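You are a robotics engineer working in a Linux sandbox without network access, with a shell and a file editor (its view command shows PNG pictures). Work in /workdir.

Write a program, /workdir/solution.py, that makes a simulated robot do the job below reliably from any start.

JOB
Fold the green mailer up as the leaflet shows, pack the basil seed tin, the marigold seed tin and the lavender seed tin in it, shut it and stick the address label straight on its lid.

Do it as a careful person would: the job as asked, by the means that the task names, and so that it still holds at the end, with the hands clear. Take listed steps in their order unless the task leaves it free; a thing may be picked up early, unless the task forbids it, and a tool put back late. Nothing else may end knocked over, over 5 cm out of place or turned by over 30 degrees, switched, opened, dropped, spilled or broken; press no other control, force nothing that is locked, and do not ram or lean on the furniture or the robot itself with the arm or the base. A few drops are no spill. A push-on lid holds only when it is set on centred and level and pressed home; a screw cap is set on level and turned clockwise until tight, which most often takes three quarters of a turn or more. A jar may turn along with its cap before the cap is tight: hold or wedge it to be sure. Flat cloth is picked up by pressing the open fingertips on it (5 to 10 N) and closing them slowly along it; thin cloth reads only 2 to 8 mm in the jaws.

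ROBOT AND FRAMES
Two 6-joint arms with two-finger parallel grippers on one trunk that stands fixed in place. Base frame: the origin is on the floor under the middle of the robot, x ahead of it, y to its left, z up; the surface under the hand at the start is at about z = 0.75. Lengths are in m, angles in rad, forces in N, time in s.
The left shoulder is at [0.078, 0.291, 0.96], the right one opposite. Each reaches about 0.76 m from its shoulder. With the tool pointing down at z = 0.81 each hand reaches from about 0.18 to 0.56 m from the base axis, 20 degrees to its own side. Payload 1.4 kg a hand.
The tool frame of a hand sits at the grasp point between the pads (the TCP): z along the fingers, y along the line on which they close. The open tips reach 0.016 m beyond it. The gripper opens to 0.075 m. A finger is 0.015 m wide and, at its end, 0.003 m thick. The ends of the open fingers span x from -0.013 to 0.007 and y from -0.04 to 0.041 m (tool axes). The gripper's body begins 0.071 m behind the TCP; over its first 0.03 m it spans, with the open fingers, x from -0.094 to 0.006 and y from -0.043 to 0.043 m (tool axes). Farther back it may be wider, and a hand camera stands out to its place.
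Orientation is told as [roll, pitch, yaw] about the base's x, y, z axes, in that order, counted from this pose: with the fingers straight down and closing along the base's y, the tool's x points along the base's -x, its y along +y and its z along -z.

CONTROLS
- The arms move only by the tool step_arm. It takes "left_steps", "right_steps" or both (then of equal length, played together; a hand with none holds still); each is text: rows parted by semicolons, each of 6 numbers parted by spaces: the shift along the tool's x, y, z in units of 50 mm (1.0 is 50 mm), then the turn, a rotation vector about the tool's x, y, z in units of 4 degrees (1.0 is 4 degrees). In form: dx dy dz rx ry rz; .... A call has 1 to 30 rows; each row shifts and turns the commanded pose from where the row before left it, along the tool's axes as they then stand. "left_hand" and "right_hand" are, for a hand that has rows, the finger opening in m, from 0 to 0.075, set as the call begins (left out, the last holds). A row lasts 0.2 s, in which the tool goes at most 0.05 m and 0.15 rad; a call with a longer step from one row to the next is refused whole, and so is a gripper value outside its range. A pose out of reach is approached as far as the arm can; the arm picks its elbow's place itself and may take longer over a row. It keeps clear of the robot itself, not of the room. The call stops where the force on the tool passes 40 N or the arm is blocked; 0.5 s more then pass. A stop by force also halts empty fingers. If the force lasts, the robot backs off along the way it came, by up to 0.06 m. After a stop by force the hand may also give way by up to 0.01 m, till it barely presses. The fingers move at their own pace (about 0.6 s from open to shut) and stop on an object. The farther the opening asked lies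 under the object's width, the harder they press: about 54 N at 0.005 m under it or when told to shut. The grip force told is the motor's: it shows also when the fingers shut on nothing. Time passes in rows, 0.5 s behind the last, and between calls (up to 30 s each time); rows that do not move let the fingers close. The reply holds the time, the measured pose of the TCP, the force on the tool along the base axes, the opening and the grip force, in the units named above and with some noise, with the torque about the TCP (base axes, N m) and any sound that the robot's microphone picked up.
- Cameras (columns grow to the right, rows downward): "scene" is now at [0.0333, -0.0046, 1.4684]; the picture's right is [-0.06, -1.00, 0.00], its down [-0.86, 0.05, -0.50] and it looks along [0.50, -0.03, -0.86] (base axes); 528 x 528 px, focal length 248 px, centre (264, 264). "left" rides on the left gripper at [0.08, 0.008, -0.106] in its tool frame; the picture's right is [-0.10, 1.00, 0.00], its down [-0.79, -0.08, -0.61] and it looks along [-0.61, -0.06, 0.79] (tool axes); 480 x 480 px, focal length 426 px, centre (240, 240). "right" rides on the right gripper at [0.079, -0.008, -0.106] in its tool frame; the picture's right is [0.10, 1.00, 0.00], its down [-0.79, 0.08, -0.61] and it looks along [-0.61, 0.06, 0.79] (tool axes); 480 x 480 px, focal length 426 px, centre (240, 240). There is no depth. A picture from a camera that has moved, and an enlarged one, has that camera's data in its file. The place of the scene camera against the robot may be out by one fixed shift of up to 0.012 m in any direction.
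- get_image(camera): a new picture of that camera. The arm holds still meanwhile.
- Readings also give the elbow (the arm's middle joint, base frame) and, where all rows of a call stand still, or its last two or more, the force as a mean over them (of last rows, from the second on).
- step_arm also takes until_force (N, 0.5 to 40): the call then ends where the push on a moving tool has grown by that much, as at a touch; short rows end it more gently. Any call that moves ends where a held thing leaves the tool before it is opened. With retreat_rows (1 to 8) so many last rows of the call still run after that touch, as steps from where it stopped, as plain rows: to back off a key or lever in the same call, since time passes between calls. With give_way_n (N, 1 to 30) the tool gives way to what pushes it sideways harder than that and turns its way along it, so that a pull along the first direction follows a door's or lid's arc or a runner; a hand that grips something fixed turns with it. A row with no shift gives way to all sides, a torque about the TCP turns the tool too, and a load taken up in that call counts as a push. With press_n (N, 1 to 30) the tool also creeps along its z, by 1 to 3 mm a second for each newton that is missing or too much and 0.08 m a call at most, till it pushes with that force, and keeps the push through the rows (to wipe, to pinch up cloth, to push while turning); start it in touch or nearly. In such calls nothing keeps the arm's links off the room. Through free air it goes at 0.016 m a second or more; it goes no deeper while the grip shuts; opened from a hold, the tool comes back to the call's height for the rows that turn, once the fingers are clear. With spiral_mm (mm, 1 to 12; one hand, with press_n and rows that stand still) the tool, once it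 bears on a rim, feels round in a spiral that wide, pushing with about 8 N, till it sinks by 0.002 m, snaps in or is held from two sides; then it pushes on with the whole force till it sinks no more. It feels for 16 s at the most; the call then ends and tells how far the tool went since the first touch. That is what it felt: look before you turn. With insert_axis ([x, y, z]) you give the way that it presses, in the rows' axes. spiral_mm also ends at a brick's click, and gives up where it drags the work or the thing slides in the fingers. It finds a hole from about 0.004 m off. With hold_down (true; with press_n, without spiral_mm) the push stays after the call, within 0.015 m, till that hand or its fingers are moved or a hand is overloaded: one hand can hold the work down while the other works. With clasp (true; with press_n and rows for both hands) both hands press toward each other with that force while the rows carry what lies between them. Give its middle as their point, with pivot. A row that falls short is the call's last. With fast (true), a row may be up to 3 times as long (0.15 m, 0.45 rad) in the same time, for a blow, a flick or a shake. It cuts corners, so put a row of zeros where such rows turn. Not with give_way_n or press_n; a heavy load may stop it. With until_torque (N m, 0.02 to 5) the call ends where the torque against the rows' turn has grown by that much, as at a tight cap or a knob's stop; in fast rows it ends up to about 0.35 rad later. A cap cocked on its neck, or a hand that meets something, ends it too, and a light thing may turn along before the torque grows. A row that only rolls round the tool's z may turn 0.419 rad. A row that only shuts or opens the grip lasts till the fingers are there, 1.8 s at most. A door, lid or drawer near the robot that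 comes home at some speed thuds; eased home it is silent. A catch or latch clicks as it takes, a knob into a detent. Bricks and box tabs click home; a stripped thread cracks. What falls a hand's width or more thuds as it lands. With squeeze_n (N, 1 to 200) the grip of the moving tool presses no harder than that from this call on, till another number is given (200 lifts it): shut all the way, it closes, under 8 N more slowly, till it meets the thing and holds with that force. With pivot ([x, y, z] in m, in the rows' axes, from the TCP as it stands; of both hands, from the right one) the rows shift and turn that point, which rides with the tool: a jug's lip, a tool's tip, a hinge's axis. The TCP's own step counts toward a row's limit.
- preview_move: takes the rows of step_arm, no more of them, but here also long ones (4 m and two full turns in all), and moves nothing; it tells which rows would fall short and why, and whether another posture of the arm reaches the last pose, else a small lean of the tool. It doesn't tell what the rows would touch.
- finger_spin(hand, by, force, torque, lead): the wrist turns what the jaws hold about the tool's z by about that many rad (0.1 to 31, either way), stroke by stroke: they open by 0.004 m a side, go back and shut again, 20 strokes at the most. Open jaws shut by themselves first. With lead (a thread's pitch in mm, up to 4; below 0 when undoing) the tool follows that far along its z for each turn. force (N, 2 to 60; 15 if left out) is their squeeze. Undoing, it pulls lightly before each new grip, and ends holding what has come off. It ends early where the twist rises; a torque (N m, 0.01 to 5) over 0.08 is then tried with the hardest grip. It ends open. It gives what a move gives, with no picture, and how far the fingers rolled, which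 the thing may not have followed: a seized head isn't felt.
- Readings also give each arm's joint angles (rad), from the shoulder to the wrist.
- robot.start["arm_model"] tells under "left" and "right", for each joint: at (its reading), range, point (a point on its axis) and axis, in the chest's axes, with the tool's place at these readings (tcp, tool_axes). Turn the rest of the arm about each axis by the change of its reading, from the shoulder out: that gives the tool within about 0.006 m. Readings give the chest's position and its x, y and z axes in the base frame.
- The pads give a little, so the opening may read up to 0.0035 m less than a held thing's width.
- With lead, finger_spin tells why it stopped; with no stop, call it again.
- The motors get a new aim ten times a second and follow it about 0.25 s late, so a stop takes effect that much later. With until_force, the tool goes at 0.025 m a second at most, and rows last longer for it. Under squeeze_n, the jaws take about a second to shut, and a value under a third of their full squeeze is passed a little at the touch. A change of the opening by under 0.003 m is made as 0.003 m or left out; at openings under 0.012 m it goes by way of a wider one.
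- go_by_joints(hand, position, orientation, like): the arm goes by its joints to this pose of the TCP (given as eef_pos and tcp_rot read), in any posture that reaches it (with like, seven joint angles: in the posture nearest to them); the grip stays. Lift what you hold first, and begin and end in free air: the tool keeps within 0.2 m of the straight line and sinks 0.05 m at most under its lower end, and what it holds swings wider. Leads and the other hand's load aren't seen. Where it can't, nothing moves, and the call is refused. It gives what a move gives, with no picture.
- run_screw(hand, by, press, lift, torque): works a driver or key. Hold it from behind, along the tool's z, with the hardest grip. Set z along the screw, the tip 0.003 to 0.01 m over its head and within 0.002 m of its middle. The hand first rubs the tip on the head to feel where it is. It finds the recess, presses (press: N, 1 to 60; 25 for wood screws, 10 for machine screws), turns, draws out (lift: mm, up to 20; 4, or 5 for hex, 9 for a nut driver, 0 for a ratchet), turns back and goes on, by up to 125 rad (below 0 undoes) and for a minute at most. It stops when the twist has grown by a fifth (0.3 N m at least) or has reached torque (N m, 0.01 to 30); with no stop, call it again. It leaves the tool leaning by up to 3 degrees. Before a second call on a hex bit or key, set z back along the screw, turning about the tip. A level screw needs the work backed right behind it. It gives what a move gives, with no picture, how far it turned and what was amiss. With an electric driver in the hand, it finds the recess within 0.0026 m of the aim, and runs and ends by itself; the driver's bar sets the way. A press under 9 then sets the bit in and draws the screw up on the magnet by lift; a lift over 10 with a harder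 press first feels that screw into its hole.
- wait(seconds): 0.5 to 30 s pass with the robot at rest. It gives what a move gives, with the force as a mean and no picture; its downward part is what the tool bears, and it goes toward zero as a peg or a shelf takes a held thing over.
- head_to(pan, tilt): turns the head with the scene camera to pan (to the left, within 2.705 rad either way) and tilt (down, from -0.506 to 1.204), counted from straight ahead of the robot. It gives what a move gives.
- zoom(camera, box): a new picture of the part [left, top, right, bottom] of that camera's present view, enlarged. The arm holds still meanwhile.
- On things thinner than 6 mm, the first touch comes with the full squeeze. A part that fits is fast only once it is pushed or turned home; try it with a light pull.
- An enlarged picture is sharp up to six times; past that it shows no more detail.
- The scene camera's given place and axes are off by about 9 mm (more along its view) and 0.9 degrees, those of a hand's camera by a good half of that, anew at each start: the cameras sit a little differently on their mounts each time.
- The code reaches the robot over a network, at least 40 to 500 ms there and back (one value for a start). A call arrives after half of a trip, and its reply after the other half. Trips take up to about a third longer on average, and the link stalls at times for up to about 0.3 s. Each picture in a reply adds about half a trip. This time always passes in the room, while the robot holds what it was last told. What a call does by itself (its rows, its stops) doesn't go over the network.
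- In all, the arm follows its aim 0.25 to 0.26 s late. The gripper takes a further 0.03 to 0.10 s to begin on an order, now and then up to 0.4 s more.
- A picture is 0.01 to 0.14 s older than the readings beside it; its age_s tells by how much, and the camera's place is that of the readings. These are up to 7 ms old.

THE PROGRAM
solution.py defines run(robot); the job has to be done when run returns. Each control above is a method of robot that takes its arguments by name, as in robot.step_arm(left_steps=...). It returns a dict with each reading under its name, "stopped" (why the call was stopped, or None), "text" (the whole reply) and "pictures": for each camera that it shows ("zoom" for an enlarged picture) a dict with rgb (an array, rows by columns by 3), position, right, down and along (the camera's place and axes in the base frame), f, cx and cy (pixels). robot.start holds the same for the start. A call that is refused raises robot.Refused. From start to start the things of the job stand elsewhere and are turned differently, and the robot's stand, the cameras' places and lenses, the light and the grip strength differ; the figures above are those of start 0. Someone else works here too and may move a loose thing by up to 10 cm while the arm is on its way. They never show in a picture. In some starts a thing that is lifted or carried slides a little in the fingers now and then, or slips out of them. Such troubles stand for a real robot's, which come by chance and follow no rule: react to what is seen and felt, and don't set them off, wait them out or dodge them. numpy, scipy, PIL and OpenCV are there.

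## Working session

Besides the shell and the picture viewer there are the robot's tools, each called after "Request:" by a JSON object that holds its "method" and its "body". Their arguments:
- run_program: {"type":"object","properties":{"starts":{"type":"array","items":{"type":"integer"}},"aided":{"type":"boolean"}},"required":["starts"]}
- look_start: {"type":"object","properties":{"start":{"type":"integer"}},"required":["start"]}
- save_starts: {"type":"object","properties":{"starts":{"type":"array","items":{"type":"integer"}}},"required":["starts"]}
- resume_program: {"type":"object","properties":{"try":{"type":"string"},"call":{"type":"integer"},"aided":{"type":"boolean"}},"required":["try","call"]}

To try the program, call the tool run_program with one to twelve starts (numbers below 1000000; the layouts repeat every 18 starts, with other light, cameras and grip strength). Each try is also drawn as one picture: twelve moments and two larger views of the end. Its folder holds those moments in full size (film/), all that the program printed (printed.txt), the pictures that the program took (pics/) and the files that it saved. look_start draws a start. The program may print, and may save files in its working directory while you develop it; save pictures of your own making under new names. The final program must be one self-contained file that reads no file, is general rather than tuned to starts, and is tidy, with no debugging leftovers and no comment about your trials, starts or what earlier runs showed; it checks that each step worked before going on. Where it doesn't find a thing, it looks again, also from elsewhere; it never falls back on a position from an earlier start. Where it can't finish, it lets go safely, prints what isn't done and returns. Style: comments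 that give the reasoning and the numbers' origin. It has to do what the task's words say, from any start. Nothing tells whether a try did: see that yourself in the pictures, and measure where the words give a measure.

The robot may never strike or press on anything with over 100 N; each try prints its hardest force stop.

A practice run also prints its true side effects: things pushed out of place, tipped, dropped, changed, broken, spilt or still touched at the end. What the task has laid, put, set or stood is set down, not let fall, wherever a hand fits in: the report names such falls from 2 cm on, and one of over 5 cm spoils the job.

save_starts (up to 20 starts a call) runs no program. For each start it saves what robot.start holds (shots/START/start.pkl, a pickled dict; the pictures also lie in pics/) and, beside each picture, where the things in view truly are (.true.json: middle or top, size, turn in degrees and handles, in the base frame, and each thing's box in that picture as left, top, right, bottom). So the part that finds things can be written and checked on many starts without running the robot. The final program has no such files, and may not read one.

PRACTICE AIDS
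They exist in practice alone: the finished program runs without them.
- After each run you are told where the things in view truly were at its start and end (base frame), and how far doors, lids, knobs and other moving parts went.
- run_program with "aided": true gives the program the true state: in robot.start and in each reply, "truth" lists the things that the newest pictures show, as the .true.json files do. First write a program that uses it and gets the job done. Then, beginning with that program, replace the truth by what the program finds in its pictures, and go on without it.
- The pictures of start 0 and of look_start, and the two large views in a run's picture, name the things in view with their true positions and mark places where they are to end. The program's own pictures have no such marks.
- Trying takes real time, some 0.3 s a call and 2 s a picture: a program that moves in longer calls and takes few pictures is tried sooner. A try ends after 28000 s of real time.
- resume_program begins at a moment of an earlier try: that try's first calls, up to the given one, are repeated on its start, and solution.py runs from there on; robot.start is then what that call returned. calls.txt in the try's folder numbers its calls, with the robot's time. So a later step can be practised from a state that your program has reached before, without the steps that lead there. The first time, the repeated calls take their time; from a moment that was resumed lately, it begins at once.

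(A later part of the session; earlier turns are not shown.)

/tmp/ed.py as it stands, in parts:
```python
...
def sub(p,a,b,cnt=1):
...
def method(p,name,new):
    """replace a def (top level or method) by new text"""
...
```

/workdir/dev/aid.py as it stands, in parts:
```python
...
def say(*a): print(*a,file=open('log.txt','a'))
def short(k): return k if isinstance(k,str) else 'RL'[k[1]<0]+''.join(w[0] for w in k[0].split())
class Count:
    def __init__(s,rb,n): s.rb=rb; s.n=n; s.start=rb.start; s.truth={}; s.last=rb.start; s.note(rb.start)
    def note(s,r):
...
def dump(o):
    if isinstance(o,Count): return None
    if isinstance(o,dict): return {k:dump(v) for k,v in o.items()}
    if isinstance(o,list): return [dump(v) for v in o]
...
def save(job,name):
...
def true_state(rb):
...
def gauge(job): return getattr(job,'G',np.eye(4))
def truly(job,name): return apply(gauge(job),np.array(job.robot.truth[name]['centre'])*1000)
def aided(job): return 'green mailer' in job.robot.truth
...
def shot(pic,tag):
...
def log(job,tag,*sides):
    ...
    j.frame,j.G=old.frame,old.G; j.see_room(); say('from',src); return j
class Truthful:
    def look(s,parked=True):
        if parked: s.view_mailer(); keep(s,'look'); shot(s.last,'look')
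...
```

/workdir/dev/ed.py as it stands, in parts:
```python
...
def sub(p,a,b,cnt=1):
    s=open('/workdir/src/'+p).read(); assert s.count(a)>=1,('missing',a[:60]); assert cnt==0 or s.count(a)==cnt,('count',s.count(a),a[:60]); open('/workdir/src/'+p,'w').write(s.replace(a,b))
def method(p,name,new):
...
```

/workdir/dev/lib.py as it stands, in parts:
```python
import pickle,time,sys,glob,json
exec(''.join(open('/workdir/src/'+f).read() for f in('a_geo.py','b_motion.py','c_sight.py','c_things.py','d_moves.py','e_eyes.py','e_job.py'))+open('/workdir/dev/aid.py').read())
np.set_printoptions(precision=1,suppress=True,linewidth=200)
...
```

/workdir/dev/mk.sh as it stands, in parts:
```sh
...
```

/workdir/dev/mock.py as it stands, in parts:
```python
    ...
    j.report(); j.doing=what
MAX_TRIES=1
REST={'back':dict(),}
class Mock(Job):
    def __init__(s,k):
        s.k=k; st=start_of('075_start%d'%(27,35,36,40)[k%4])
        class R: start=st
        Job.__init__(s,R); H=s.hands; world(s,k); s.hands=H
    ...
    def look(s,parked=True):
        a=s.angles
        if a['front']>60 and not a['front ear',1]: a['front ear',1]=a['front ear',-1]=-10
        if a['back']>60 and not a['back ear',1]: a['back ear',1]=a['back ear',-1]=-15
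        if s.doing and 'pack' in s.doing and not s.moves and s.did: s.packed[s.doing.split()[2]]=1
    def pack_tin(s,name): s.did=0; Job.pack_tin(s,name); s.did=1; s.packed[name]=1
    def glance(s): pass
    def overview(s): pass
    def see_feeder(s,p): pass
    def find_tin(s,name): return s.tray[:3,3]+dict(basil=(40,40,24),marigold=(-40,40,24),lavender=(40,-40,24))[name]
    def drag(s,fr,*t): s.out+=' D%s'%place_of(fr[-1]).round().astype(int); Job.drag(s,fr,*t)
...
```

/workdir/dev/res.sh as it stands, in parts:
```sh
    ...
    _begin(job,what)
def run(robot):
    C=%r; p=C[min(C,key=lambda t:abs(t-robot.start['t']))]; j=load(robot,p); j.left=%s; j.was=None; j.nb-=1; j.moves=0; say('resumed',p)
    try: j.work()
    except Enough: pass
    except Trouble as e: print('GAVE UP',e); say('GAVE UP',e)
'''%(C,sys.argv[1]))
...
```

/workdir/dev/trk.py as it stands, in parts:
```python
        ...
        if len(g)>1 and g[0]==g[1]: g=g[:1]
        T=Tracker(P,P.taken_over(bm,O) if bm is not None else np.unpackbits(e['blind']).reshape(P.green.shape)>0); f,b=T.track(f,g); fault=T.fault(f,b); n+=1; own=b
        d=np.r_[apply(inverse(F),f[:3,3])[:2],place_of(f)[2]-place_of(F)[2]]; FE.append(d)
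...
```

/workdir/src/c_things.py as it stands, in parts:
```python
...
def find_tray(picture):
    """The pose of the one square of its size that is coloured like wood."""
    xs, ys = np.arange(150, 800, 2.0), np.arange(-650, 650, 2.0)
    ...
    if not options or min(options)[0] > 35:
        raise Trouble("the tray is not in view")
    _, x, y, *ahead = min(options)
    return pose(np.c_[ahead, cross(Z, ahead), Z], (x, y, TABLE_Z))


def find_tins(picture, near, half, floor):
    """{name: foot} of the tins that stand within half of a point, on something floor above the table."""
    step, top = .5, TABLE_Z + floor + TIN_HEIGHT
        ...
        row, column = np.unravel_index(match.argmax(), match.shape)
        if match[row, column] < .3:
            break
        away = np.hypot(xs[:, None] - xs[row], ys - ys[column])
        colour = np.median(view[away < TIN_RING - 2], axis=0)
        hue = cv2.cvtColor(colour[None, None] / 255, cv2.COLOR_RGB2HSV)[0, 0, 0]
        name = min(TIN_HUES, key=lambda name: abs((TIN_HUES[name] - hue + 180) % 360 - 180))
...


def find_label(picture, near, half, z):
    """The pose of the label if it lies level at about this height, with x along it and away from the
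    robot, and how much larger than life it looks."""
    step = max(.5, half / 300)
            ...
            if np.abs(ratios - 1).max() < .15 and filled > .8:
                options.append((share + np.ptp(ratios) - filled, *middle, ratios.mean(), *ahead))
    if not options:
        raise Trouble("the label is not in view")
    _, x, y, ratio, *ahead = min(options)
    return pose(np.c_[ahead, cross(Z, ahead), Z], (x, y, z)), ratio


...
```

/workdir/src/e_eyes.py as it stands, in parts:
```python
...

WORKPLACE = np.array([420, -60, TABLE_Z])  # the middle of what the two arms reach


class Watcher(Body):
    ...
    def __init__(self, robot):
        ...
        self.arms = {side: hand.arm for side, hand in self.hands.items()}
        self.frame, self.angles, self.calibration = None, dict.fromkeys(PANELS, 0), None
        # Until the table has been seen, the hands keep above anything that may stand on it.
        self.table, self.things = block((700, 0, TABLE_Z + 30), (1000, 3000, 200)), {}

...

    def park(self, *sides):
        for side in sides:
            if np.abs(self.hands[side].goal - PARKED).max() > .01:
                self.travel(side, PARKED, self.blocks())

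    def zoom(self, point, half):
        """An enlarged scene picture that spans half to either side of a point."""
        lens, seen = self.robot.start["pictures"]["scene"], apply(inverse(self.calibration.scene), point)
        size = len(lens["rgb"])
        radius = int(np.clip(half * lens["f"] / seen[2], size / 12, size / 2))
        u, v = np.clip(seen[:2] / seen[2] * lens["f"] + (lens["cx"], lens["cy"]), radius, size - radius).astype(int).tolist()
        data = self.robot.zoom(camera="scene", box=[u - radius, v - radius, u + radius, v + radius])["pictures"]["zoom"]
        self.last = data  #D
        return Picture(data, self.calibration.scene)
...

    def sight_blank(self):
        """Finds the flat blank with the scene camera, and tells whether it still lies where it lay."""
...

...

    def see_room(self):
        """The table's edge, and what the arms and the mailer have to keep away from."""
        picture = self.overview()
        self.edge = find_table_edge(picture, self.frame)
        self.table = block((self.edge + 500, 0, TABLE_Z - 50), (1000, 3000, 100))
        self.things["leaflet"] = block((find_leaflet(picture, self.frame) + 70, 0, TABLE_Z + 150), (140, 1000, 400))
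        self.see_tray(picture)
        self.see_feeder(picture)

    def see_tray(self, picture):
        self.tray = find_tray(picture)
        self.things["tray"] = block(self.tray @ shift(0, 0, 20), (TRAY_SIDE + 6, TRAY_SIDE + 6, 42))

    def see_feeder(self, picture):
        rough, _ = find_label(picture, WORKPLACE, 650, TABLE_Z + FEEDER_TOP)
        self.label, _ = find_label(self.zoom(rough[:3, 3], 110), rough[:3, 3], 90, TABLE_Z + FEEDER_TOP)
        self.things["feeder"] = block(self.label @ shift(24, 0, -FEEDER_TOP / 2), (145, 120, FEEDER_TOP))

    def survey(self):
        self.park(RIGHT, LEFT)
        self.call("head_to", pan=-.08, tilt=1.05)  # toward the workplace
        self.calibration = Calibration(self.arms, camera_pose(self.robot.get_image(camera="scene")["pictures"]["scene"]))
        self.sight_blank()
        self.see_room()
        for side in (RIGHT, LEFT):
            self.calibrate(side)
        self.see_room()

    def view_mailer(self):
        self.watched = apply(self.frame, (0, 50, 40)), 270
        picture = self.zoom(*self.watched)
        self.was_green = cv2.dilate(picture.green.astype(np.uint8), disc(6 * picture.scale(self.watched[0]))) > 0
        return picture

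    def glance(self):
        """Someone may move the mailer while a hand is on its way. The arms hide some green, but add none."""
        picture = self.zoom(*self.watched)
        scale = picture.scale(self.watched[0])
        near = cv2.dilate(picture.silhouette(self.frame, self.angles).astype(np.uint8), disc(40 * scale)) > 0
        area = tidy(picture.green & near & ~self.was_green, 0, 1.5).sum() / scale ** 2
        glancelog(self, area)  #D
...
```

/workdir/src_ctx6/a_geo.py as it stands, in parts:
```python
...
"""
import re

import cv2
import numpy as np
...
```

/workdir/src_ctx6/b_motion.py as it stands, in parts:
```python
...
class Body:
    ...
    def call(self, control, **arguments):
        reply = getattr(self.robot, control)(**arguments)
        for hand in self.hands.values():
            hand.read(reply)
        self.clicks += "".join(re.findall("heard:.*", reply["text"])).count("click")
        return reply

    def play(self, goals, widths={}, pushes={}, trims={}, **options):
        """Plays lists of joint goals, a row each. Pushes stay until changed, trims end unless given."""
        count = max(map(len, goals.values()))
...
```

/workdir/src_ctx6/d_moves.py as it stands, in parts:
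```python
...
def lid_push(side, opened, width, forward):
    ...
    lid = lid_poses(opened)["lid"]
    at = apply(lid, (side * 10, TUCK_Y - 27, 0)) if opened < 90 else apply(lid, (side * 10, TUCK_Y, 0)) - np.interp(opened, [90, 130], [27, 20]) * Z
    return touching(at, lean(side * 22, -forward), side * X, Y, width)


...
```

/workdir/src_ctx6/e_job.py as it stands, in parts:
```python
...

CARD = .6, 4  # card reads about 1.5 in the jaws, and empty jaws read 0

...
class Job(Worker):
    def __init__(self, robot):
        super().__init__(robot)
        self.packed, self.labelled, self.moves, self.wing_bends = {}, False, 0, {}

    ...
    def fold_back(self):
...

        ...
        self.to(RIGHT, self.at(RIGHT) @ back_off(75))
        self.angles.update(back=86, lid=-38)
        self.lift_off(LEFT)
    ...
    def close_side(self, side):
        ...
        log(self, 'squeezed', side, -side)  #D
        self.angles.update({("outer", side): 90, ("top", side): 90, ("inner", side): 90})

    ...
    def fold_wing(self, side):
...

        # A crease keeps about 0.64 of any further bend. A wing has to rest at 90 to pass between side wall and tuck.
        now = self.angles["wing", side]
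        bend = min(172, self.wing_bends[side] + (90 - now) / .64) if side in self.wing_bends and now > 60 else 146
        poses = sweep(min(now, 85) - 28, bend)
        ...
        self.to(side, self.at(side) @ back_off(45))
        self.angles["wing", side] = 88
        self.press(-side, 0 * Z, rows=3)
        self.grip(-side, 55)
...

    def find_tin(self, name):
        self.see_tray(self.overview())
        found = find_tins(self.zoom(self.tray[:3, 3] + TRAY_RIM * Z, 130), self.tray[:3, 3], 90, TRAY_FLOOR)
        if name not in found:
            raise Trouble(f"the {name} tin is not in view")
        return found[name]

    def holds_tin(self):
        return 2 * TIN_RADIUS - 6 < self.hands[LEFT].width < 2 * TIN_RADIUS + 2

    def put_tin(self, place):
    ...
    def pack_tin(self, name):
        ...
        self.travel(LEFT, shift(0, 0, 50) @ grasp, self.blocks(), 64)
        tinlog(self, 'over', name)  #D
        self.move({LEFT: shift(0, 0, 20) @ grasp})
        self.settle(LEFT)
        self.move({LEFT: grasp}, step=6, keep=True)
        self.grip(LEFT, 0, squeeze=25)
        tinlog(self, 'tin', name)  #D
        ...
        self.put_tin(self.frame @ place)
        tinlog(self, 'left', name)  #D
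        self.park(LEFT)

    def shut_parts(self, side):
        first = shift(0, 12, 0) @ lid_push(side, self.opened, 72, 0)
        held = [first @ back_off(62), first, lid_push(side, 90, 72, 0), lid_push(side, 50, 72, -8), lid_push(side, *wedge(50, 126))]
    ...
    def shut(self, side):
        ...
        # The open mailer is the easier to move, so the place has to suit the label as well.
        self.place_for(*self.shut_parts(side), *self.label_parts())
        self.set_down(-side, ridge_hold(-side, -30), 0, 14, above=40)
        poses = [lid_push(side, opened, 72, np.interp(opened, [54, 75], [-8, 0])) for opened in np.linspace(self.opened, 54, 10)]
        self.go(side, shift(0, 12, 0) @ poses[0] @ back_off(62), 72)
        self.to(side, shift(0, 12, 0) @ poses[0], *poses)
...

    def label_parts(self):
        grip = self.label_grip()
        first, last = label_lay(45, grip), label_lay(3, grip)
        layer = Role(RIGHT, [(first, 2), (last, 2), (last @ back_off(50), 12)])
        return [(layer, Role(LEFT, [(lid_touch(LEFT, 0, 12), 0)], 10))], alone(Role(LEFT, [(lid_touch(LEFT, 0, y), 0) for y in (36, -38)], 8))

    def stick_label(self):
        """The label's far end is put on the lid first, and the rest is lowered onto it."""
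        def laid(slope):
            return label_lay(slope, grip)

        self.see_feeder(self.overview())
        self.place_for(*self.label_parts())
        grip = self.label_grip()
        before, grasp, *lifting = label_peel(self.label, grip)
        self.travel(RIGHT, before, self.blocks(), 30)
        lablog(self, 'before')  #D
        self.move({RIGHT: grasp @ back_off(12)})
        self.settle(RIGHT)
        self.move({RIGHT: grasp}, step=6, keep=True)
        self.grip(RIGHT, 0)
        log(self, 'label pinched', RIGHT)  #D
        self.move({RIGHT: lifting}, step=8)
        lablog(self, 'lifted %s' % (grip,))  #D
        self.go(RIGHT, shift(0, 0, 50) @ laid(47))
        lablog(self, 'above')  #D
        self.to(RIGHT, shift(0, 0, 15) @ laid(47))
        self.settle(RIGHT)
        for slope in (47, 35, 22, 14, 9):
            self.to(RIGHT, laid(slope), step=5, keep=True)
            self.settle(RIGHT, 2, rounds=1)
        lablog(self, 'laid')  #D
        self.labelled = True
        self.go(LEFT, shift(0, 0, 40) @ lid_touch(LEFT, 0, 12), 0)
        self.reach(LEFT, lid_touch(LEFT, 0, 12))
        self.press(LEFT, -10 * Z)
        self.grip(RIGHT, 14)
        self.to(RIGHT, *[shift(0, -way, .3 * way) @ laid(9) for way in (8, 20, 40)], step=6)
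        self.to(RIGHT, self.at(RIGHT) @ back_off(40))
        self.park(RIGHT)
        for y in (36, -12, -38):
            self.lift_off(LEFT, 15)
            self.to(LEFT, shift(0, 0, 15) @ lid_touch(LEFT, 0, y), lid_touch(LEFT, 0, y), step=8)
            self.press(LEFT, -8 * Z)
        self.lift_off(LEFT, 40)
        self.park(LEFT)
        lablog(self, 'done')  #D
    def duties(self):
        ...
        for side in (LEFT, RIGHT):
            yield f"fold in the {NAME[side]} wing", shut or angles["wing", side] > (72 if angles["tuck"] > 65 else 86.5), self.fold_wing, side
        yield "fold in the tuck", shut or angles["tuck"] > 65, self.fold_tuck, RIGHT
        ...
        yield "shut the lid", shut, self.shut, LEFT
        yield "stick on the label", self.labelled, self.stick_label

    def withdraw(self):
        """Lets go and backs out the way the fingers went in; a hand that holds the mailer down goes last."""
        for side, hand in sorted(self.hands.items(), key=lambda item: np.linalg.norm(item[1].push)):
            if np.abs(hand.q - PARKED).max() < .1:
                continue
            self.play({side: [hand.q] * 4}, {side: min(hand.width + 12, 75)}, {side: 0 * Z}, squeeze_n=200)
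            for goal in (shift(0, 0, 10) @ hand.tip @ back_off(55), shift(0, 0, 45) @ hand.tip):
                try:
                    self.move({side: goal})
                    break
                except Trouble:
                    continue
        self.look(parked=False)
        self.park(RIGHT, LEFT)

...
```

View /workdir/view/a.png

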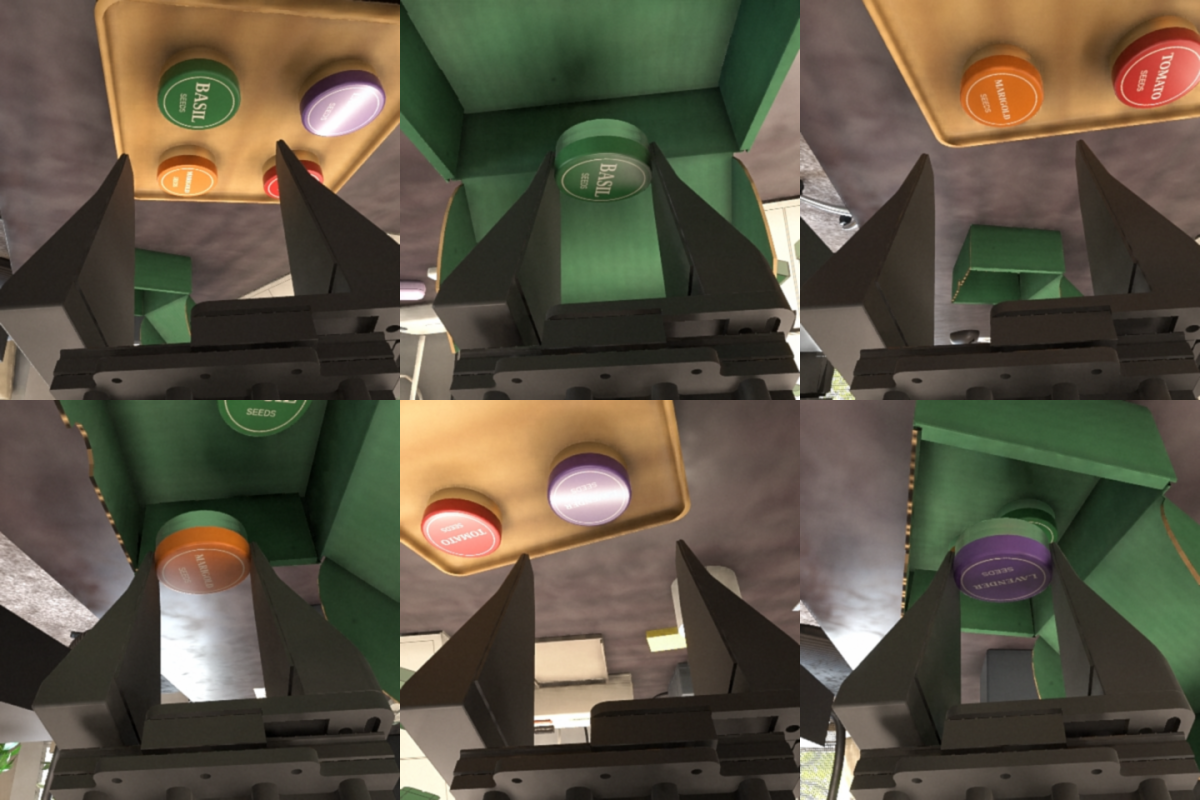

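```bash
cd /workdir; cat > /tmp/e.py <<'EOF'
exec(open('/workdir/dev/ed.py').read())
T='c_things.py'
sub(T,'''    """The pose of the one square of its size that is coloured like wood."""''','''    """The pose of the one square of its size that is coloured like wood, or None."""''')
sub(T,'''        raise Trouble("the tray is not in view")
''','''        return None
''')
sub(T,'''def find_tins(picture, near, half, floor):
    """{name: foot} of the tins that stand within half of a point, on something floor above the table."""''','''def find_tins(picture, near, half, floor, least=.3):
    """{name: foot} of the tins that stand within half of a point, on something floor above the table.
    A lid's ring matches by 0.4 to 0.9 unless the lid glares, other things by less than 0.2."""''')
sub(T,'''match[row, column] < .3:''','''match[row, column] < least:''')
sub(T,'''        colour = np.median(view[away < TIN_RING - 2], axis=0)
''','''        lid = view[away < TIN_RADIUS - 1]
        colour = lid[np.argsort((lid.min(1) + 20) / (lid.max(1) + 20))[:len(lid) // 4]].mean(0)  # the part with the least print and glare
''')
sub(T,'''    """The pose of the label if it lies level at about this height, with x along it and away from the
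    robot, and how much larger than life it looks."""''','''    """The pose of the label if it lies level at about this height, with x along it and away from the robot, or None."""''')
sub(T,'''*middle, ratios.mean(), *ahead))
    if not options:
        raise Trouble("the label is not in view")
    _, x, y, ratio, *ahead = min(options)
    return pose(np.c_[ahead, cross(Z, ahead), Z], (x, y, z)), ratio''','''*middle, *ahead))
    if not options:
        return None
    _, x, y, *ahead = min(options)
    return pose(np.c_[ahead, cross(Z, ahead), Z], (x, y, z))''')

E='e_eyes.py'
sub(E,'''WORKPLACE = np.array([420, -60, TABLE_Z])  # the middle of what the two arms reach
''','''WORKPLACE = np.array([420, -60, TABLE_Z])  # the middle of what the two arms reach
ALL_OVER = [WORKPLACE + (0, y, 0) for y in (0, 330, -280)]
''')
sub(E,'''        self.frame, self.angles, self.calibration = None, dict.fromkeys(PANELS, 0), None
''','''        self.frame, self.angles, self.seen_angles = None, dict.fromkeys(PANELS, 0), dict.fromkeys(PANELS, 0)
        self.calibration, self.packed, self.peeled = None, set(), False
''')
method(E,'sight_blank','''
    def views(self, half, points):
        """Pictures of the points with each point: the scene camera's and, if they don't serve, a hand's from above."""
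        for point in points:
            yield self.zoom(point, half), point
        for point in points:
            side = LEFT if point[1] > 0 else RIGHT
            toward = unit([*(self.arms[side].foot - point[:2]), 0])
            try:
                # The point is then in the upper half of the picture, clear of the fingers.
                self.travel(side, hand_pose(point, Z + .3 * toward, toward) @ shift(44, 0, -184), self.blocks(), 75)
                picture, _ = self.hand_picture(side)
            except Trouble:
                continue
            finally:
                self.park(side)
            yield picture, point

    def seek(self, what, find, half, points):
        for picture, point in self.views(half, points):
            found = find(picture, point)
            if found is not None:
                return found
        raise Trouble(f"the {what} is nowhere to be seen")

    def sight_blank(self):
        """Finds the flat blank with the scene camera, and tells whether it still lies where it lay."""
        for half in (290, 330, 260, 400):
            frame = find_mailer(self.overview(), {}, range(-180, 180, 6))
            picture = self.zoom(apply(frame, (0, 60, 0)), half)
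            frame, _ = refine_mailer(picture, frame, {}, (20, 12, 6, 3))
            fit = fit_camera(picture, frame, 12)
            if fit:
                frame = box_frame(*place_of(self.calibration.scene @ inverse(fit[0])))
                if self.frame is not None and (gap(frame, self.frame) < np.array([4, 1])).all():
                    return True
                self.calibration.new_place(frame, *fit)
                self.frame = self.calibration.frame
                return False
        raise Trouble("the flat mailer is not in view")
''')
s=open('/workdir/src/'+E).read(); a=s.index('    def see_room(self):')
s=s[:a]+'''    def see_room(self):
        """The table's edge, and what the arms and the mailer have to keep away from."""
        picture = self.overview()
        self.edge, self.backdrop = find_table_edge(picture, self.frame), (blind_spots(picture, self.frame), picture)
        self.table = block((self.edge + 500, 0, TABLE_Z - 50), (1000, 3000, 100))
        self.things["leaflet"] = block((find_leaflet(picture, self.frame) + 70, 0, TABLE_Z + 150), (140, 1000, 400))
        self.note(self.seek("tray", lambda picture, _: find_tray(picture), 660, ALL_OVER), None)
        self.note(None, self.seek("label", lambda picture, point: find_label(picture, point, 650, TABLE_Z + FEEDER_TOP), 660, ALL_OVER))

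    def note(self, tray, label):
        """New poses of the tray and of the label on its feeder; None for one that was not seen."""
        if tray is not None:
            self.tray, self.things["tray"] = tray, block(tray @ shift(0, 0, 20), (TRAY_SIDE + 6, TRAY_SIDE + 6, 42))
        if label is not None:
            self.label, self.things["feeder"] = label, block(label @ shift(24, 0, -FEEDER_TOP / 2), (145, 120, FEEDER_TOP))

    def survey(self):
        self.park(RIGHT, LEFT)
        self.call("head_to", pan=-.08, tilt=1.05)  # toward the workplace
        self.calibration = Calibration(self.arms, camera_pose(self.robot.get_image(camera="scene")["pictures"]["scene"]))
        self.sight_blank()
        self.see_room()
        for side in (RIGHT, LEFT):
            self.calibrate(side)
        self.see_room()

    def look(self):
        """With the hands out of the way, sees where the things are and how far the mailer has got."""
        self.park(RIGHT, LEFT)
        picture = self.overview()
        self.note(find_tray(picture), None if self.peeled else find_label(picture, self.label[:3, 3], 170, TABLE_Z + FEEDER_TOP))
        pixels = np.argwhere(picture.mailer())[:, ::-1]
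        middle = picture.cast((pixels.min(0) + pixels.max(0)) / 2, TABLE_Z)
        self.watched = middle, np.ptp(pixels, axis=0).max() / 2 / picture.scale(middle) + 45
        picture = self.zoom(*self.watched)
        self.was_green = cv2.dilate(picture.green.astype(np.uint8), disc(6 * picture.scale(middle))) > 0
        guesses = [self.angles] + [self.seen_angles] * (self.angles != self.seen_angles)
        before = self.frame, [dict(guess) for guess in guesses], picture.taken_over(*self.backdrop)  #D
        self.frame, self.angles = Tracker(picture, picture.taken_over(*self.backdrop)).track(self.frame, guesses)
        looklog(self, picture, *before)  #D
        self.seen_angles = dict(self.angles)
        if self.angles["tuck"] > 60 and self.angles["lid"] < 20:
            inside = find_tins(picture, self.frame[:3, 3], 75, 2)
            self.packed |= {name for name, foot in inside.items() if (np.abs(apply(inverse(self.frame), foot)[:2]) < (68, 42)).all()}

    def glance(self):
        """Someone may move the mailer while a hand is on its way. The arms hide some green, but add none."""
        picture = self.zoom(*self.watched)
        scale = picture.scale(self.watched[0])
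        near = cv2.dilate(picture.silhouette(self.frame, self.angles).astype(np.uint8), disc(40 * scale)) > 0
        area = tidy(picture.green & near & ~self.was_green, 0, 1.5 * scale).sum() / scale ** 2
        glancelog(self, area)  #D
        if area > 250:
            raise Trouble("the mailer has been moved")
'''
open('/workdir/src/'+E,'w').write(s)

B='b_motion.py'
sub(B,'''        reply = getattr(self.robot, control)(**arguments)
''','''        try:
            reply = getattr(self.robot, control)(**arguments)
        except self.robot.Refused as refusal:
            for hand in self.hands.values():
                hand.start_anew()
                hand.adrift = True
            raise Trouble(f"a move was refused: {refusal}")
''')
J='e_job.py'
sub(J,'''self.packed, self.labelled, self.moves, self.wing_bends = {}, False, 0, {}''','''self.moves, self.wing_bends, self.in_jaws, self.laid, self.rubbed = 0, {}, None, False, False''')
sub(J,'''self.angles.update(back=86, lid=-38)''','''self.angles.update(back=84, lid=-41, tuck=8)''')
sub(J,'''        self.angles.update({("outer", side): 90, ("top", side): 90, ("inner", side): 90})''','''        self.angles.update({(name, side): 90 for name in ("outer", "top", "inner", "front ear", "back ear")}, front=89, back=89, lid=-44)''')
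sub(J,'''        self.angles["wing", side] = 88
''','''        self.angles.update({("wing", side): 88}, lid=-12, tuck=6)
''')
sub(J,'''A wing has to rest at 90 to pass between side wall and tuck.''','''To pass between side wall and tuck, a wing has to rest at 88 to 96.''')
sub(J,'''self.wing_bends[side] + (90 - now) / .64) if side in self.wing_bends and now > 60 else 146''','''self.wing_bends[side] + (92.5 - now) / .64) if side in self.wing_bends and now > 60 else 148''')
sub(J,'''(72 if angles["tuck"] > 65 else 86.5)''','''(0 if angles["tuck"] > 65 else 89)''')
method(J,'find_tin','''
    def find_tin(self, name):
        """A tin that is not on the tray may have been moved, or have slipped out on its way."""
        def find(picture, point):
            foot = find_tins(picture, self.tray[:3, 3], 90, TRAY_FLOOR).get(name)
            on_tray = foot is not None and np.abs(apply(inverse(self.tray), foot)[:2]).max() < TRAY_SIDE / 2
            return foot if on_tray else find_tins(picture, point, 170, 0).get(name)

        return self.seek(name + " tin", find, 190, np.linspace(self.tray[:3, 3], self.frame[:3, 3], 3))
''')
sub(J,'''        tinlog(self, 'over', name)  #D
''','''        tinlog(self, 'over', name)  #D
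        there = find_tins(self.hand_picture(LEFT)[0], foot, 15, foot[2] - TABLE_Z, .18).get(name)
        if there is None or np.linalg.norm(there - foot) > 11:
            raise Trouble("the tin has been moved")
''')
sub(J,'''        tinlog(self, 'left', name)  #D
''','''        self.packed.add(name)
        tinlog(self, 'left', name)  #D
''')
sub(J,'''first = shift(0, 12, 0) @ lid_push''','''first = shift(0, 20, 0) @ lid_push''')
sub(J,'''shift(0, 12, 0) @ poses[0]''','''shift(0, 20, 0) @ poses[0]''',2)
sub('d_moves.py','''np.interp(opened, [90, 130], [27, 20]) * Z''','''25 * Z''')
method(J,'label_parts','''
    def label_parts(self):
        grip = self.in_jaws or self.label_grip()
        first, last = label_lay(45, grip), label_lay(3, grip)
        layer = Role(RIGHT, [(first, 2), (last, 2), (last @ back_off(50), 12)])
        return [(layer, Role(LEFT, [(lid_touch(LEFT, 0, 12), 0)], 10))], alone(Role(LEFT, [(lid_touch(LEFT, 0, y), 0) for y in (36, -38)], 8))

    def peel_label(self):
        self.note(None, self.seek("label", lambda picture, point: find_label(picture, point, 100, point[2]), 120, [self.label[:3, 3]]))
        grip = self.label_grip()
        before, grasp, *lifting = label_peel(self.label, grip)
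        self.travel(RIGHT, before, self.blocks(), 30)
        lablog(self, 'before')  #D
        self.move({RIGHT: grasp @ back_off(12)})
        self.settle(RIGHT)
        self.move({RIGHT: grasp}, step=6, keep=True)
        self.grip(RIGHT, 0)
        log(self, 'label pinched', RIGHT)  #D
        self.move({RIGHT: lifting}, step=8)
        lablog(self, 'lifted %s' % (grip,))  #D
        self.in_jaws, self.peeled = grip, True
''')
method(J,'stick_label','''
    def stick_label(self):
        """The label's far end is put on the lid first, and the rest is lowered onto it."""
        def laid(slope):
            return label_lay(slope, grip)

        if not self.in_jaws:
            self.place_for(*self.label_parts())
            self.peel_label()
        grip = self.in_jaws
        self.go(RIGHT, shift(0, 0, 50) @ laid(47))
        lablog(self, 'above')  #D
        self.glance()
        self.to(RIGHT, shift(0, 0, 15) @ laid(47))
        self.settle(RIGHT)
        lablog(self, 'close')  #D
        self.in_jaws, self.laid = None, True
        for slope in (47, 35, 22, 14, 9):
            self.to(RIGHT, laid(slope), step=5, keep=True)
            self.settle(RIGHT, 2, rounds=1)
        lablog(self, 'laid')  #D
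        # The glue clings to the lower finger, so the other hand holds the label down while it is drawn out.
        self.go(LEFT, shift(0, 0, 40) @ lid_touch(LEFT, 0, 12), 0)
        self.reach(LEFT, lid_touch(LEFT, 0, 12))
        self.press(LEFT, -10 * Z)
        self.grip(RIGHT, 14)
        self.to(RIGHT, *[shift(0, -way, .3 * way) @ laid(9) for way in (8, 20, 40)], step=6)
        self.to(RIGHT, self.at(RIGHT) @ back_off(40))
        lablog(self, 'drawn')  #D
        self.lift_off(LEFT, 40)
        self.park(RIGHT, LEFT)

    def rub_label(self):
        self.go(LEFT, shift(0, 0, 40) @ lid_touch(LEFT, 0, 38), 0)
        self.glance()
        for y in (38, 20, 0, -20, -38):
            self.to(LEFT, shift(0, 0, 15) @ lid_touch(LEFT, 0, y), lid_touch(LEFT, 0, y), step=8)
            self.press(LEFT, -9 * Z)
            self.lift_off(LEFT, 15)
        self.rubbed = True
        self.lift_off(LEFT, 30)
        self.park(LEFT)
        lablog(self, 'done')  #D
''')
sub(J,'''        yield "stick on the label", self.labelled, self.stick_label
''','''        yield "stick on the label", self.laid, self.stick_label
        yield "press the label down", self.rubbed, self.rub_label
''')
method(J,'withdraw','''
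    def withdraw(self):
        """Lets go of all but the label, and backs out the way the fingers went in. A hand that holds the mailer down goes last."""
        for side, hand in sorted(self.hands.items(), key=lambda item: np.linalg.norm(item[1].push)):
            if np.abs(hand.q - PARKED).max() < .1:
                continue
            widths = {} if side == RIGHT and self.in_jaws else {side: min(hand.width + 12, 75)}
            with suppress(Trouble):
                self.play({side: [hand.q] * 4}, widths, {side: 0 * Z}, squeeze_n=200)
            for up, back in ((10, 55), (45, 0)):
                with suppress(Trouble):
                    self.move({side: shift(0, 0, up) @ hand.tip @ back_off(back)})
        self.park(RIGHT, LEFT)
''')
sub('a_geo.py','import re\n','import re\nfrom contextlib import suppress\n')
method(E,'park','''
    def park(self, *sides):
        for side in sides:
            hand = self.hands[side]
            if np.abs(hand.goal - PARKED).max() > .01:
                try:
                    self.travel(side, PARKED, self.blocks())
                except Trouble:
                    # The mailer may not be as it was expected; from higher up it matters less.
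                    with suppress(Trouble):
                        self.move({side: shift(0, 0, 60) @ hand.tip})
                    self.travel(side, PARKED, [self.table, *ROBOT, *self.things.values()])
''')
s=open('/workdir/src/'+J).read()
s=s.replace('''CARD = .6, 4''','''MAX_TRIES = 4  # for each step
CARD = .6, 4''')
s+='''
    def give_up(self):
        self.withdraw()
        if self.in_jaws:
            before, grasp, *lifting = label_peel(self.label, self.in_jaws)
            self.travel(RIGHT, lifting[-1], self.blocks())
            self.move({RIGHT: lifting[::-1] + [grasp]}, step=8)
            self.in_jaws = None
            self.withdraw()


def run(robot):
    job = Job(robot)
    try:
        job.survey()
        job.work()
    except Trouble as trouble:
        print(f"Stopped: {trouble}. Not done:", "; ".join(duty[0] for duty in job.duties() if not duty[1]))
        with suppress(Trouble):
            job.give_up()
'''
open('/workdir/src/'+J,'w').write(s)

s=open('/workdir/dev/aid.py').read()
s=s.replace("s.rb=rb; s.n=n;","s.rb=rb; s.Refused=rb.Refused; s.n=n;")
a=s.index('class Truthful:')
s=s[:a]+'''FALLBACK=True
def looklog(s,P,frame,guesses,blind):
    f,b=s.frame,s.angles; s.frame,s.angles=frame,guesses[0]; keep(s,'look',guesses=guesses,blind=np.packbits(blind),est=(f,dict(b))); s.frame,s.angles=f,b
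    shot(s.last,'look'); say('seen',place_of(f).round(),angs(b)); log(s,'look')
    if not aided(s): return
    F,a=true_state(s.robot); F=gauge(s)@F; d=np.r_[apply(inverse(F),f[:3,3])[:2],place_of(f)[2]-place_of(F)[2]]
    err={k:b[k]-a[k] for k in open_hinges(a) if k[0]!='inner'}; err.update({('roll',sd):b['top',sd]+b['inner',sd]-a['top',sd]-a['inner',sd] for sd in(1,-1)})
    if 180-a['back']-a['lid']<30: err={k:v for k,v in err.items() if k=='lid'}
    w={k:v for k,v in err.items() if abs(v)>(2.5 if k[0]=='wing' and a[k]>50 else 4 if k in('front','back') else 7 if k=='lid' else 12)}
    if w or np.abs(d).max()>3: say('OFF',d.round(),' '.join('%s %.0f(%+.0f)'%(short(k),a.get(k,0),v) for k,v in w.items()))
    if FALLBACK and (np.abs(d).max()>7 or any(abs(v)>20 for k,v in err.items() if k in('front','back','lid'))): say('WRONG: truth used'); s.frame,s.angles=F,a
def dev_work(j):
    try: j.work()
    except Trouble as e:
        print('GAVE UP',e); say('GAVE UP',e)
        with suppress(Trouble): j.give_up()
def dev_survey(robot):
    pickle.dump(robot.start,open('start.pkl','wb'))
    j=Job(Count(robot,0)); t=time.time(); j.survey()
    if aided(j):
        F,_=true_state(j.robot); j.G=j.frame@inverse(F)
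        say('gauge',(place_of(j.frame)-place_of(F)).round(1),'edge',j.edge,'tray',(j.tray[:3,3]-truly(j,'seed tin tray')).round(),'label',(j.label[:3,3]-truly(j,'address label')).round(),'%.0fs'%(time.time()-t))
    save(j,'cal'); return j
'''
open('/workdir/dev/aid.py','w').write(s)
open('/workdir/dev/z1.py','w').write('''def run(robot):
    try: j=quick(robot,Job)
    except IndexError: j=dev_survey(robot)
    dev_work(j)
''')
s=open('/workdir/dev/mock.py').read()
s=s.replace("class R: start=st","class R: start=st; Refused=KeyError").replace("def look(s,parked=True):","def look(s):").replace("""        if s.doing and 'pack' in s.doing and not s.moves and s.did: s.packed[s.doing.split()[2]]=1
    def pack_tin(s,name): s.did=0; Job.pack_tin(s,name); s.did=1; s.packed[name]=1
""","""    def hand_picture(s,side): return None,None
    def seek(s,*a): return None
""").replace("    def see_feeder(s,p): pass\n","").replace("MAX_TRIES=1\n","MAX_TRIES=1\nfind_tins=lambda p,foot,*a:dict.fromkeys(TIN_PLACES,foot)\n").replace("        a=s.angles\n","        a=s.angles\n        for sd in(1,-1): a['wing',sd]+=4*(a['wing',sd]==88)\n")
open('/workdir/dev/mock.py','w').write(s)
EOF
python3 /tmp/e.py; cat dev/off.py | head -30; cat dev/res.sh dev/rep.sh; export OMP_NUM_THREADS=1 OPENBLAS_NUM_THREADS=1; python3 dev/mock.py 9 0 & python3 dev/mock.py 17 4; wait
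```

```text
# offline helpers: library + layouts
exec(open('/workdir/dev/lib.py').read())
sys.path.insert(0,'/workdir/dev')
from chk import LAY,arm_parts,box_parts,env_parts,dist,draw,hand_parts,HN
np.set_printoptions(precision=2,suppress=True,linewidth=200)
def say(*a): pass
CALS={}
def cal(s):
    if s not in CALS:
        d=undump(pickle.load(open('/workdir/runs/075_start%d/cal.pkl'%s,'rb'))[0],None); CALS[s]={sd:h.arm for sd,h in d.hands.items()}
    return CALS[s]
def world(j,k,c=None):
    L=LAY[k]; e=L['edge']; tx,ty=L['tray']; lx,ly=L['label']
    j.arms=cal(c or (27,35,36,40)[k%4]); j.hands={sd:type('H',(),dict(arm=a)) for sd,a in j.arms.items()}
    j.edge=max(e,194); j.frame=box_frame(*L['box']); j.angles=dict.fromkeys(PANELS,0); j.packed={}
    j.things=dict(tray=block((tx,ty,770),(176,176,42)),feeder=block((lx+24,ly,787),(145,120,76)),leaflet=block((e+484,0,900),(140,1000,400)))
    j.label=pose(p=(lx,ly,825)); return j
def hp(side,T,w): return {n:apply(T,v) for n,v in zip(HN,hand_parts(w,side))}
def check(need,angles,skip=(),lift=np.eye(4)):
    B={k:v for k,v in box_parts(lift,angles).items() if not any(str(x)==k for x in skip)}; H={s:hp(s,*need[s]) for s in need}; o=''
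    for s in H: o+=' %s: box %s low %.0f'%(NAME[s][0],dist(H[s],B),min(v[:,2].min() for k,v in H[s].items() if k[0]!='f'))
    if len(H)==2: o+=' hands %s'%(dist(H[1],H[-1]),)
    print(o)
def why(Pl,place,chosen):
    F=box_frame(*place); o=[]; NM=['pole','plate','tray','feeder','leaflet']
    o.append((1+(apply(F,Pl.footing)[:,0].min()-Pl.edge)/15,'footing'))
    o+=[(.3+Obstacles([b]).distance(apply(F,Pl.card))/20,'card-'+nm) for b,nm in zip(Pl.things.blocks,NM)]
    for p,team in enumerate(chosen):
        A=[]
        for role in team:
#!/bin/bash
# res.sh nsteps run/sN ... : build a solution that resumes at the saved step nearest in time and does so many steps
cd /workdir; n=$1; shift; python3 - "$n" "$@" > /tmp/res.py <<'P'
import sys,re
C={}
for p in sys.argv[2:]:
    run,s=p.split('/'); m=re.search(r'SAVED %s call (\d+) t=(\d+)'%s,open('/workdir/runs/%s/log.txt'%run).read()); C[int(m[2])]=p; print(run,'call',m[1],'t',m[2],file=sys.stderr)
print('''MAX_TRIES=3
class Enough(Exception): pass
_begin=begin
def begin(job,what):
    job.left-=what!=job.was; job.was=what
    if job.left<0: raise Enough
    _begin(job,what)
def run(robot):
    C=%r; p=C[min(C,key=lambda t:abs(t-robot.start['t']))]; j=load(robot,p); j.left=%s; j.was=None; j.nb-=1; j.moves=0; say('resumed',p)
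    try: j.work()
    except Enough: pass
    except Trouble as e: print('GAVE UP',e); say('GAVE UP',e)
'''%(C,sys.argv[1]))
P
dev/mk.sh /tmp/res.py $EXTRA
#!/bin/bash
# short report of a run: rep.sh 078
cd /workdir; for d in runs/$1_*; do echo "## $d"; grep -h '^=====\|^look\|TROUBLE\|SAYS\|GAVE' $d/log.txt | python3 -c "
import sys,re
last={};o=''
for l in sys.stdin:
    l=l.rstrip()
    if l.startswith('====='):
        t=''.join(w[:3] for w in l[6:].split() if w not in('fold','the','in','up','over','on'))
        if t!=last.get('t'): o+='\n'+t+':'
        else: o+=' *'
        last['t']=t
    elif l.startswith('look'):
        a=dict(re.findall(r'(\w+)=(-?\d+)',l)); b=re.search(r'box \[ *(-?\d+) +(-?\d+)\] (-?\d+)',l)
        o+=' '+' '.join(k+'='+v for k,v in a.items() if abs(int(v)-int(last.get(k,0)))>2); last.update({k:v for k,v in a.items() if abs(int(v)-int(last.get(k,0)))>2})
        if b and (max(abs(int(b[1])),abs(int(b[2])))>4 or abs(int(b[3]))>2): o+=' [%s %s %s]'%b.groups()
    else: o+=' <'+re.sub(r' R p=.*','',l).strip().replace('approached as far as the arm can','')[:150]+'>'
print(re.sub(' +',' ',o).strip().replace('\n',' | '))
"; tail -n 3 $d/printed.txt 2>/dev/null | grep -i 'error\|Traceback'; doneTraceback (most recent call last):
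  File "/workdir/dev/mock.py", line 61, in <module>
    j=Mock(k)
  File "/workdir/dev/mock.py", line 14, in __init__
    Job.__init__(s,R); H=s.hands; world(s,k); s.hands=H
                                  ~~~~~^^^^^
  File "<string>", line 14, in world
  File "<string>", line 10, in cal
  File "<string>", line 2410, in undump
KeyError: 'Exp'
Traceback (most recent call last):
  File "/workdir/dev/mock.py", line 61, in <module>
    j=Mock(k)
  File "/workdir/dev/mock.py", line 14, in __init__
    Job.__init__(s,R); H=s.hands; world(s,k); s.hands=H
                                  ~~~~~^^^^^
  File "<string>", line 14, in world
  File "<string>", line 10, in cal
  File "<string>", line 2410, in undump
KeyError: 'Exp'
```

```bash
cd /workdir; cat > /tmp/e.py <<'EOF'
exec(open('/workdir/dev/ed.py').read())
method('c_sight.py','taken_over','''
    def taken_over(self, mask, f, centre):
        """A mask of another picture from the same place, in this one's pixels."""
        warp = np.c_[self.f / f * np.eye(2), self.centre - self.f / f * centre]
        return cv2.warpAffine(mask.astype(np.float32), warp, self.green.shape[::-1]) > .1
''')
sub('e_eyes.py','(blind_spots(picture, self.frame), picture)','(blind_spots(picture, self.frame), picture.f, picture.centre)')
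def rep(p,a,b): s=open(p).read(); assert a in s,a; open(p,'w').write(s.replace(a,b))
rep('dev/trk.py','P.taken_over(bm,O)','P.taken_over(bm,O.f,O.centre)')
rep('dev/aid.py','FALLBACK=True','FALLBACK=True; Exp=Job')
rep('dev/off.py','j.packed={}','j.packed=set()')
rep('dev/res.sh',"MAX_TRIES=3\nclass","class")
rep('dev/res.sh',"""    try: j.work()
    except Enough: pass
    except Trouble as e: print('GAVE UP',e); say('GAVE UP',e)
""","""    try: dev_work(j)
    except Enough: pass
""")
rep('dev/rep.sh',"TROUBLE\\|SAYS","TROUBLE\\|^OFF\\|^WRONG\\|^gauge\\|SAYS")
EOF
python3 /tmp/e.py; df -h /workdir | tail -1; export OMP_NUM_THREADS=1 OPENBLAS_NUM_THREADS=1; python3 dev/mock.py 9 0 & python3 dev/mock.py 17 4; wait
```

```text
/dev/vda        252G  2.8G   79G   4% /
17 1379s cpu 48s  frwa C[475 -140 -102] bawa bawa C[484 -144 -10] rifrea rifrea C[415 -114 -10] ribaea ribaea C[400 -128 -8] lefrea lefrea C[400 -166 0] lebaea lebaea C[419 -166 0] crriinwa crriinwa rorisiwa C[405 -108 -6] crleinwa crleinwa rolesiwa[3 arms] C[414 -66 -6] lewi lewi C[423 -18 0] riwi riwi C[405 -92 -32] tu tu C[433 -44 -32] pabati pabati pamati palati C[438 -16 24] shli shli stla prlado
9 1412s cpu 75s  D[335 -108 46] frwa frwa C[346 3 -77] bawa C[364 46 -98] bawa bawa C[401 0 -2] rifrea[7 r-tray] rifrea[7 r-robot] C[358 -76 -2] ribaea ribaea C[316 -204 -20] lefrea lefrea C[349 -156 8] lebaea lebaea C[349 -98 8] crriinwa crriinwa rorisiwa C[358 -102 -22] crleinwa crleinwa rolesiwa C[322 -114 -10] lewi lewi riwi tu C[340 -114 -10] pabati pabati pamati palati C[373 14 28] shli shli stla prlado
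4 1377s cpu 66s  D[362 -246 32] frwa frwa C[404 -72 -72] bawa bawa C[456 -160 -10] rifrea rifrea[0 r-feeder] ribaea C[344 -278 -10] lefrea lefrea C[330 -262 -6] lebaea lebaea C[404 -194 -6] crriinwa crriinwa rorisiwa C[348 -172 -26] crleinwa crleinwa rolesiwa C[335 -160 -18] lewi lewi C[358 -120 -8] riwi riwi tu pabati pamati palati C[419 -60 26] shli shli stla prlado
0 1303s cpu 44s  frwa C[460 62 -76] bawa bawa C[502 42 -36] rifrea rifrea ribaea C[423 -128 -30] lefrea lefrea C[376 -130 -8] lebaea lebaea C[409 -44 -8] crriinwa crriinwa rorisiwa crleinwa rolesiwa[3 arms] lewi C[400 -38 -6] riwi riwi C[385 -38 -16] tu tu pabati pamati palati C[446 58 24] shli shli stla prlado
```

```bash
cd /workdir; dev/mk.sh dev/z1.py
```

```text
(no output)
```

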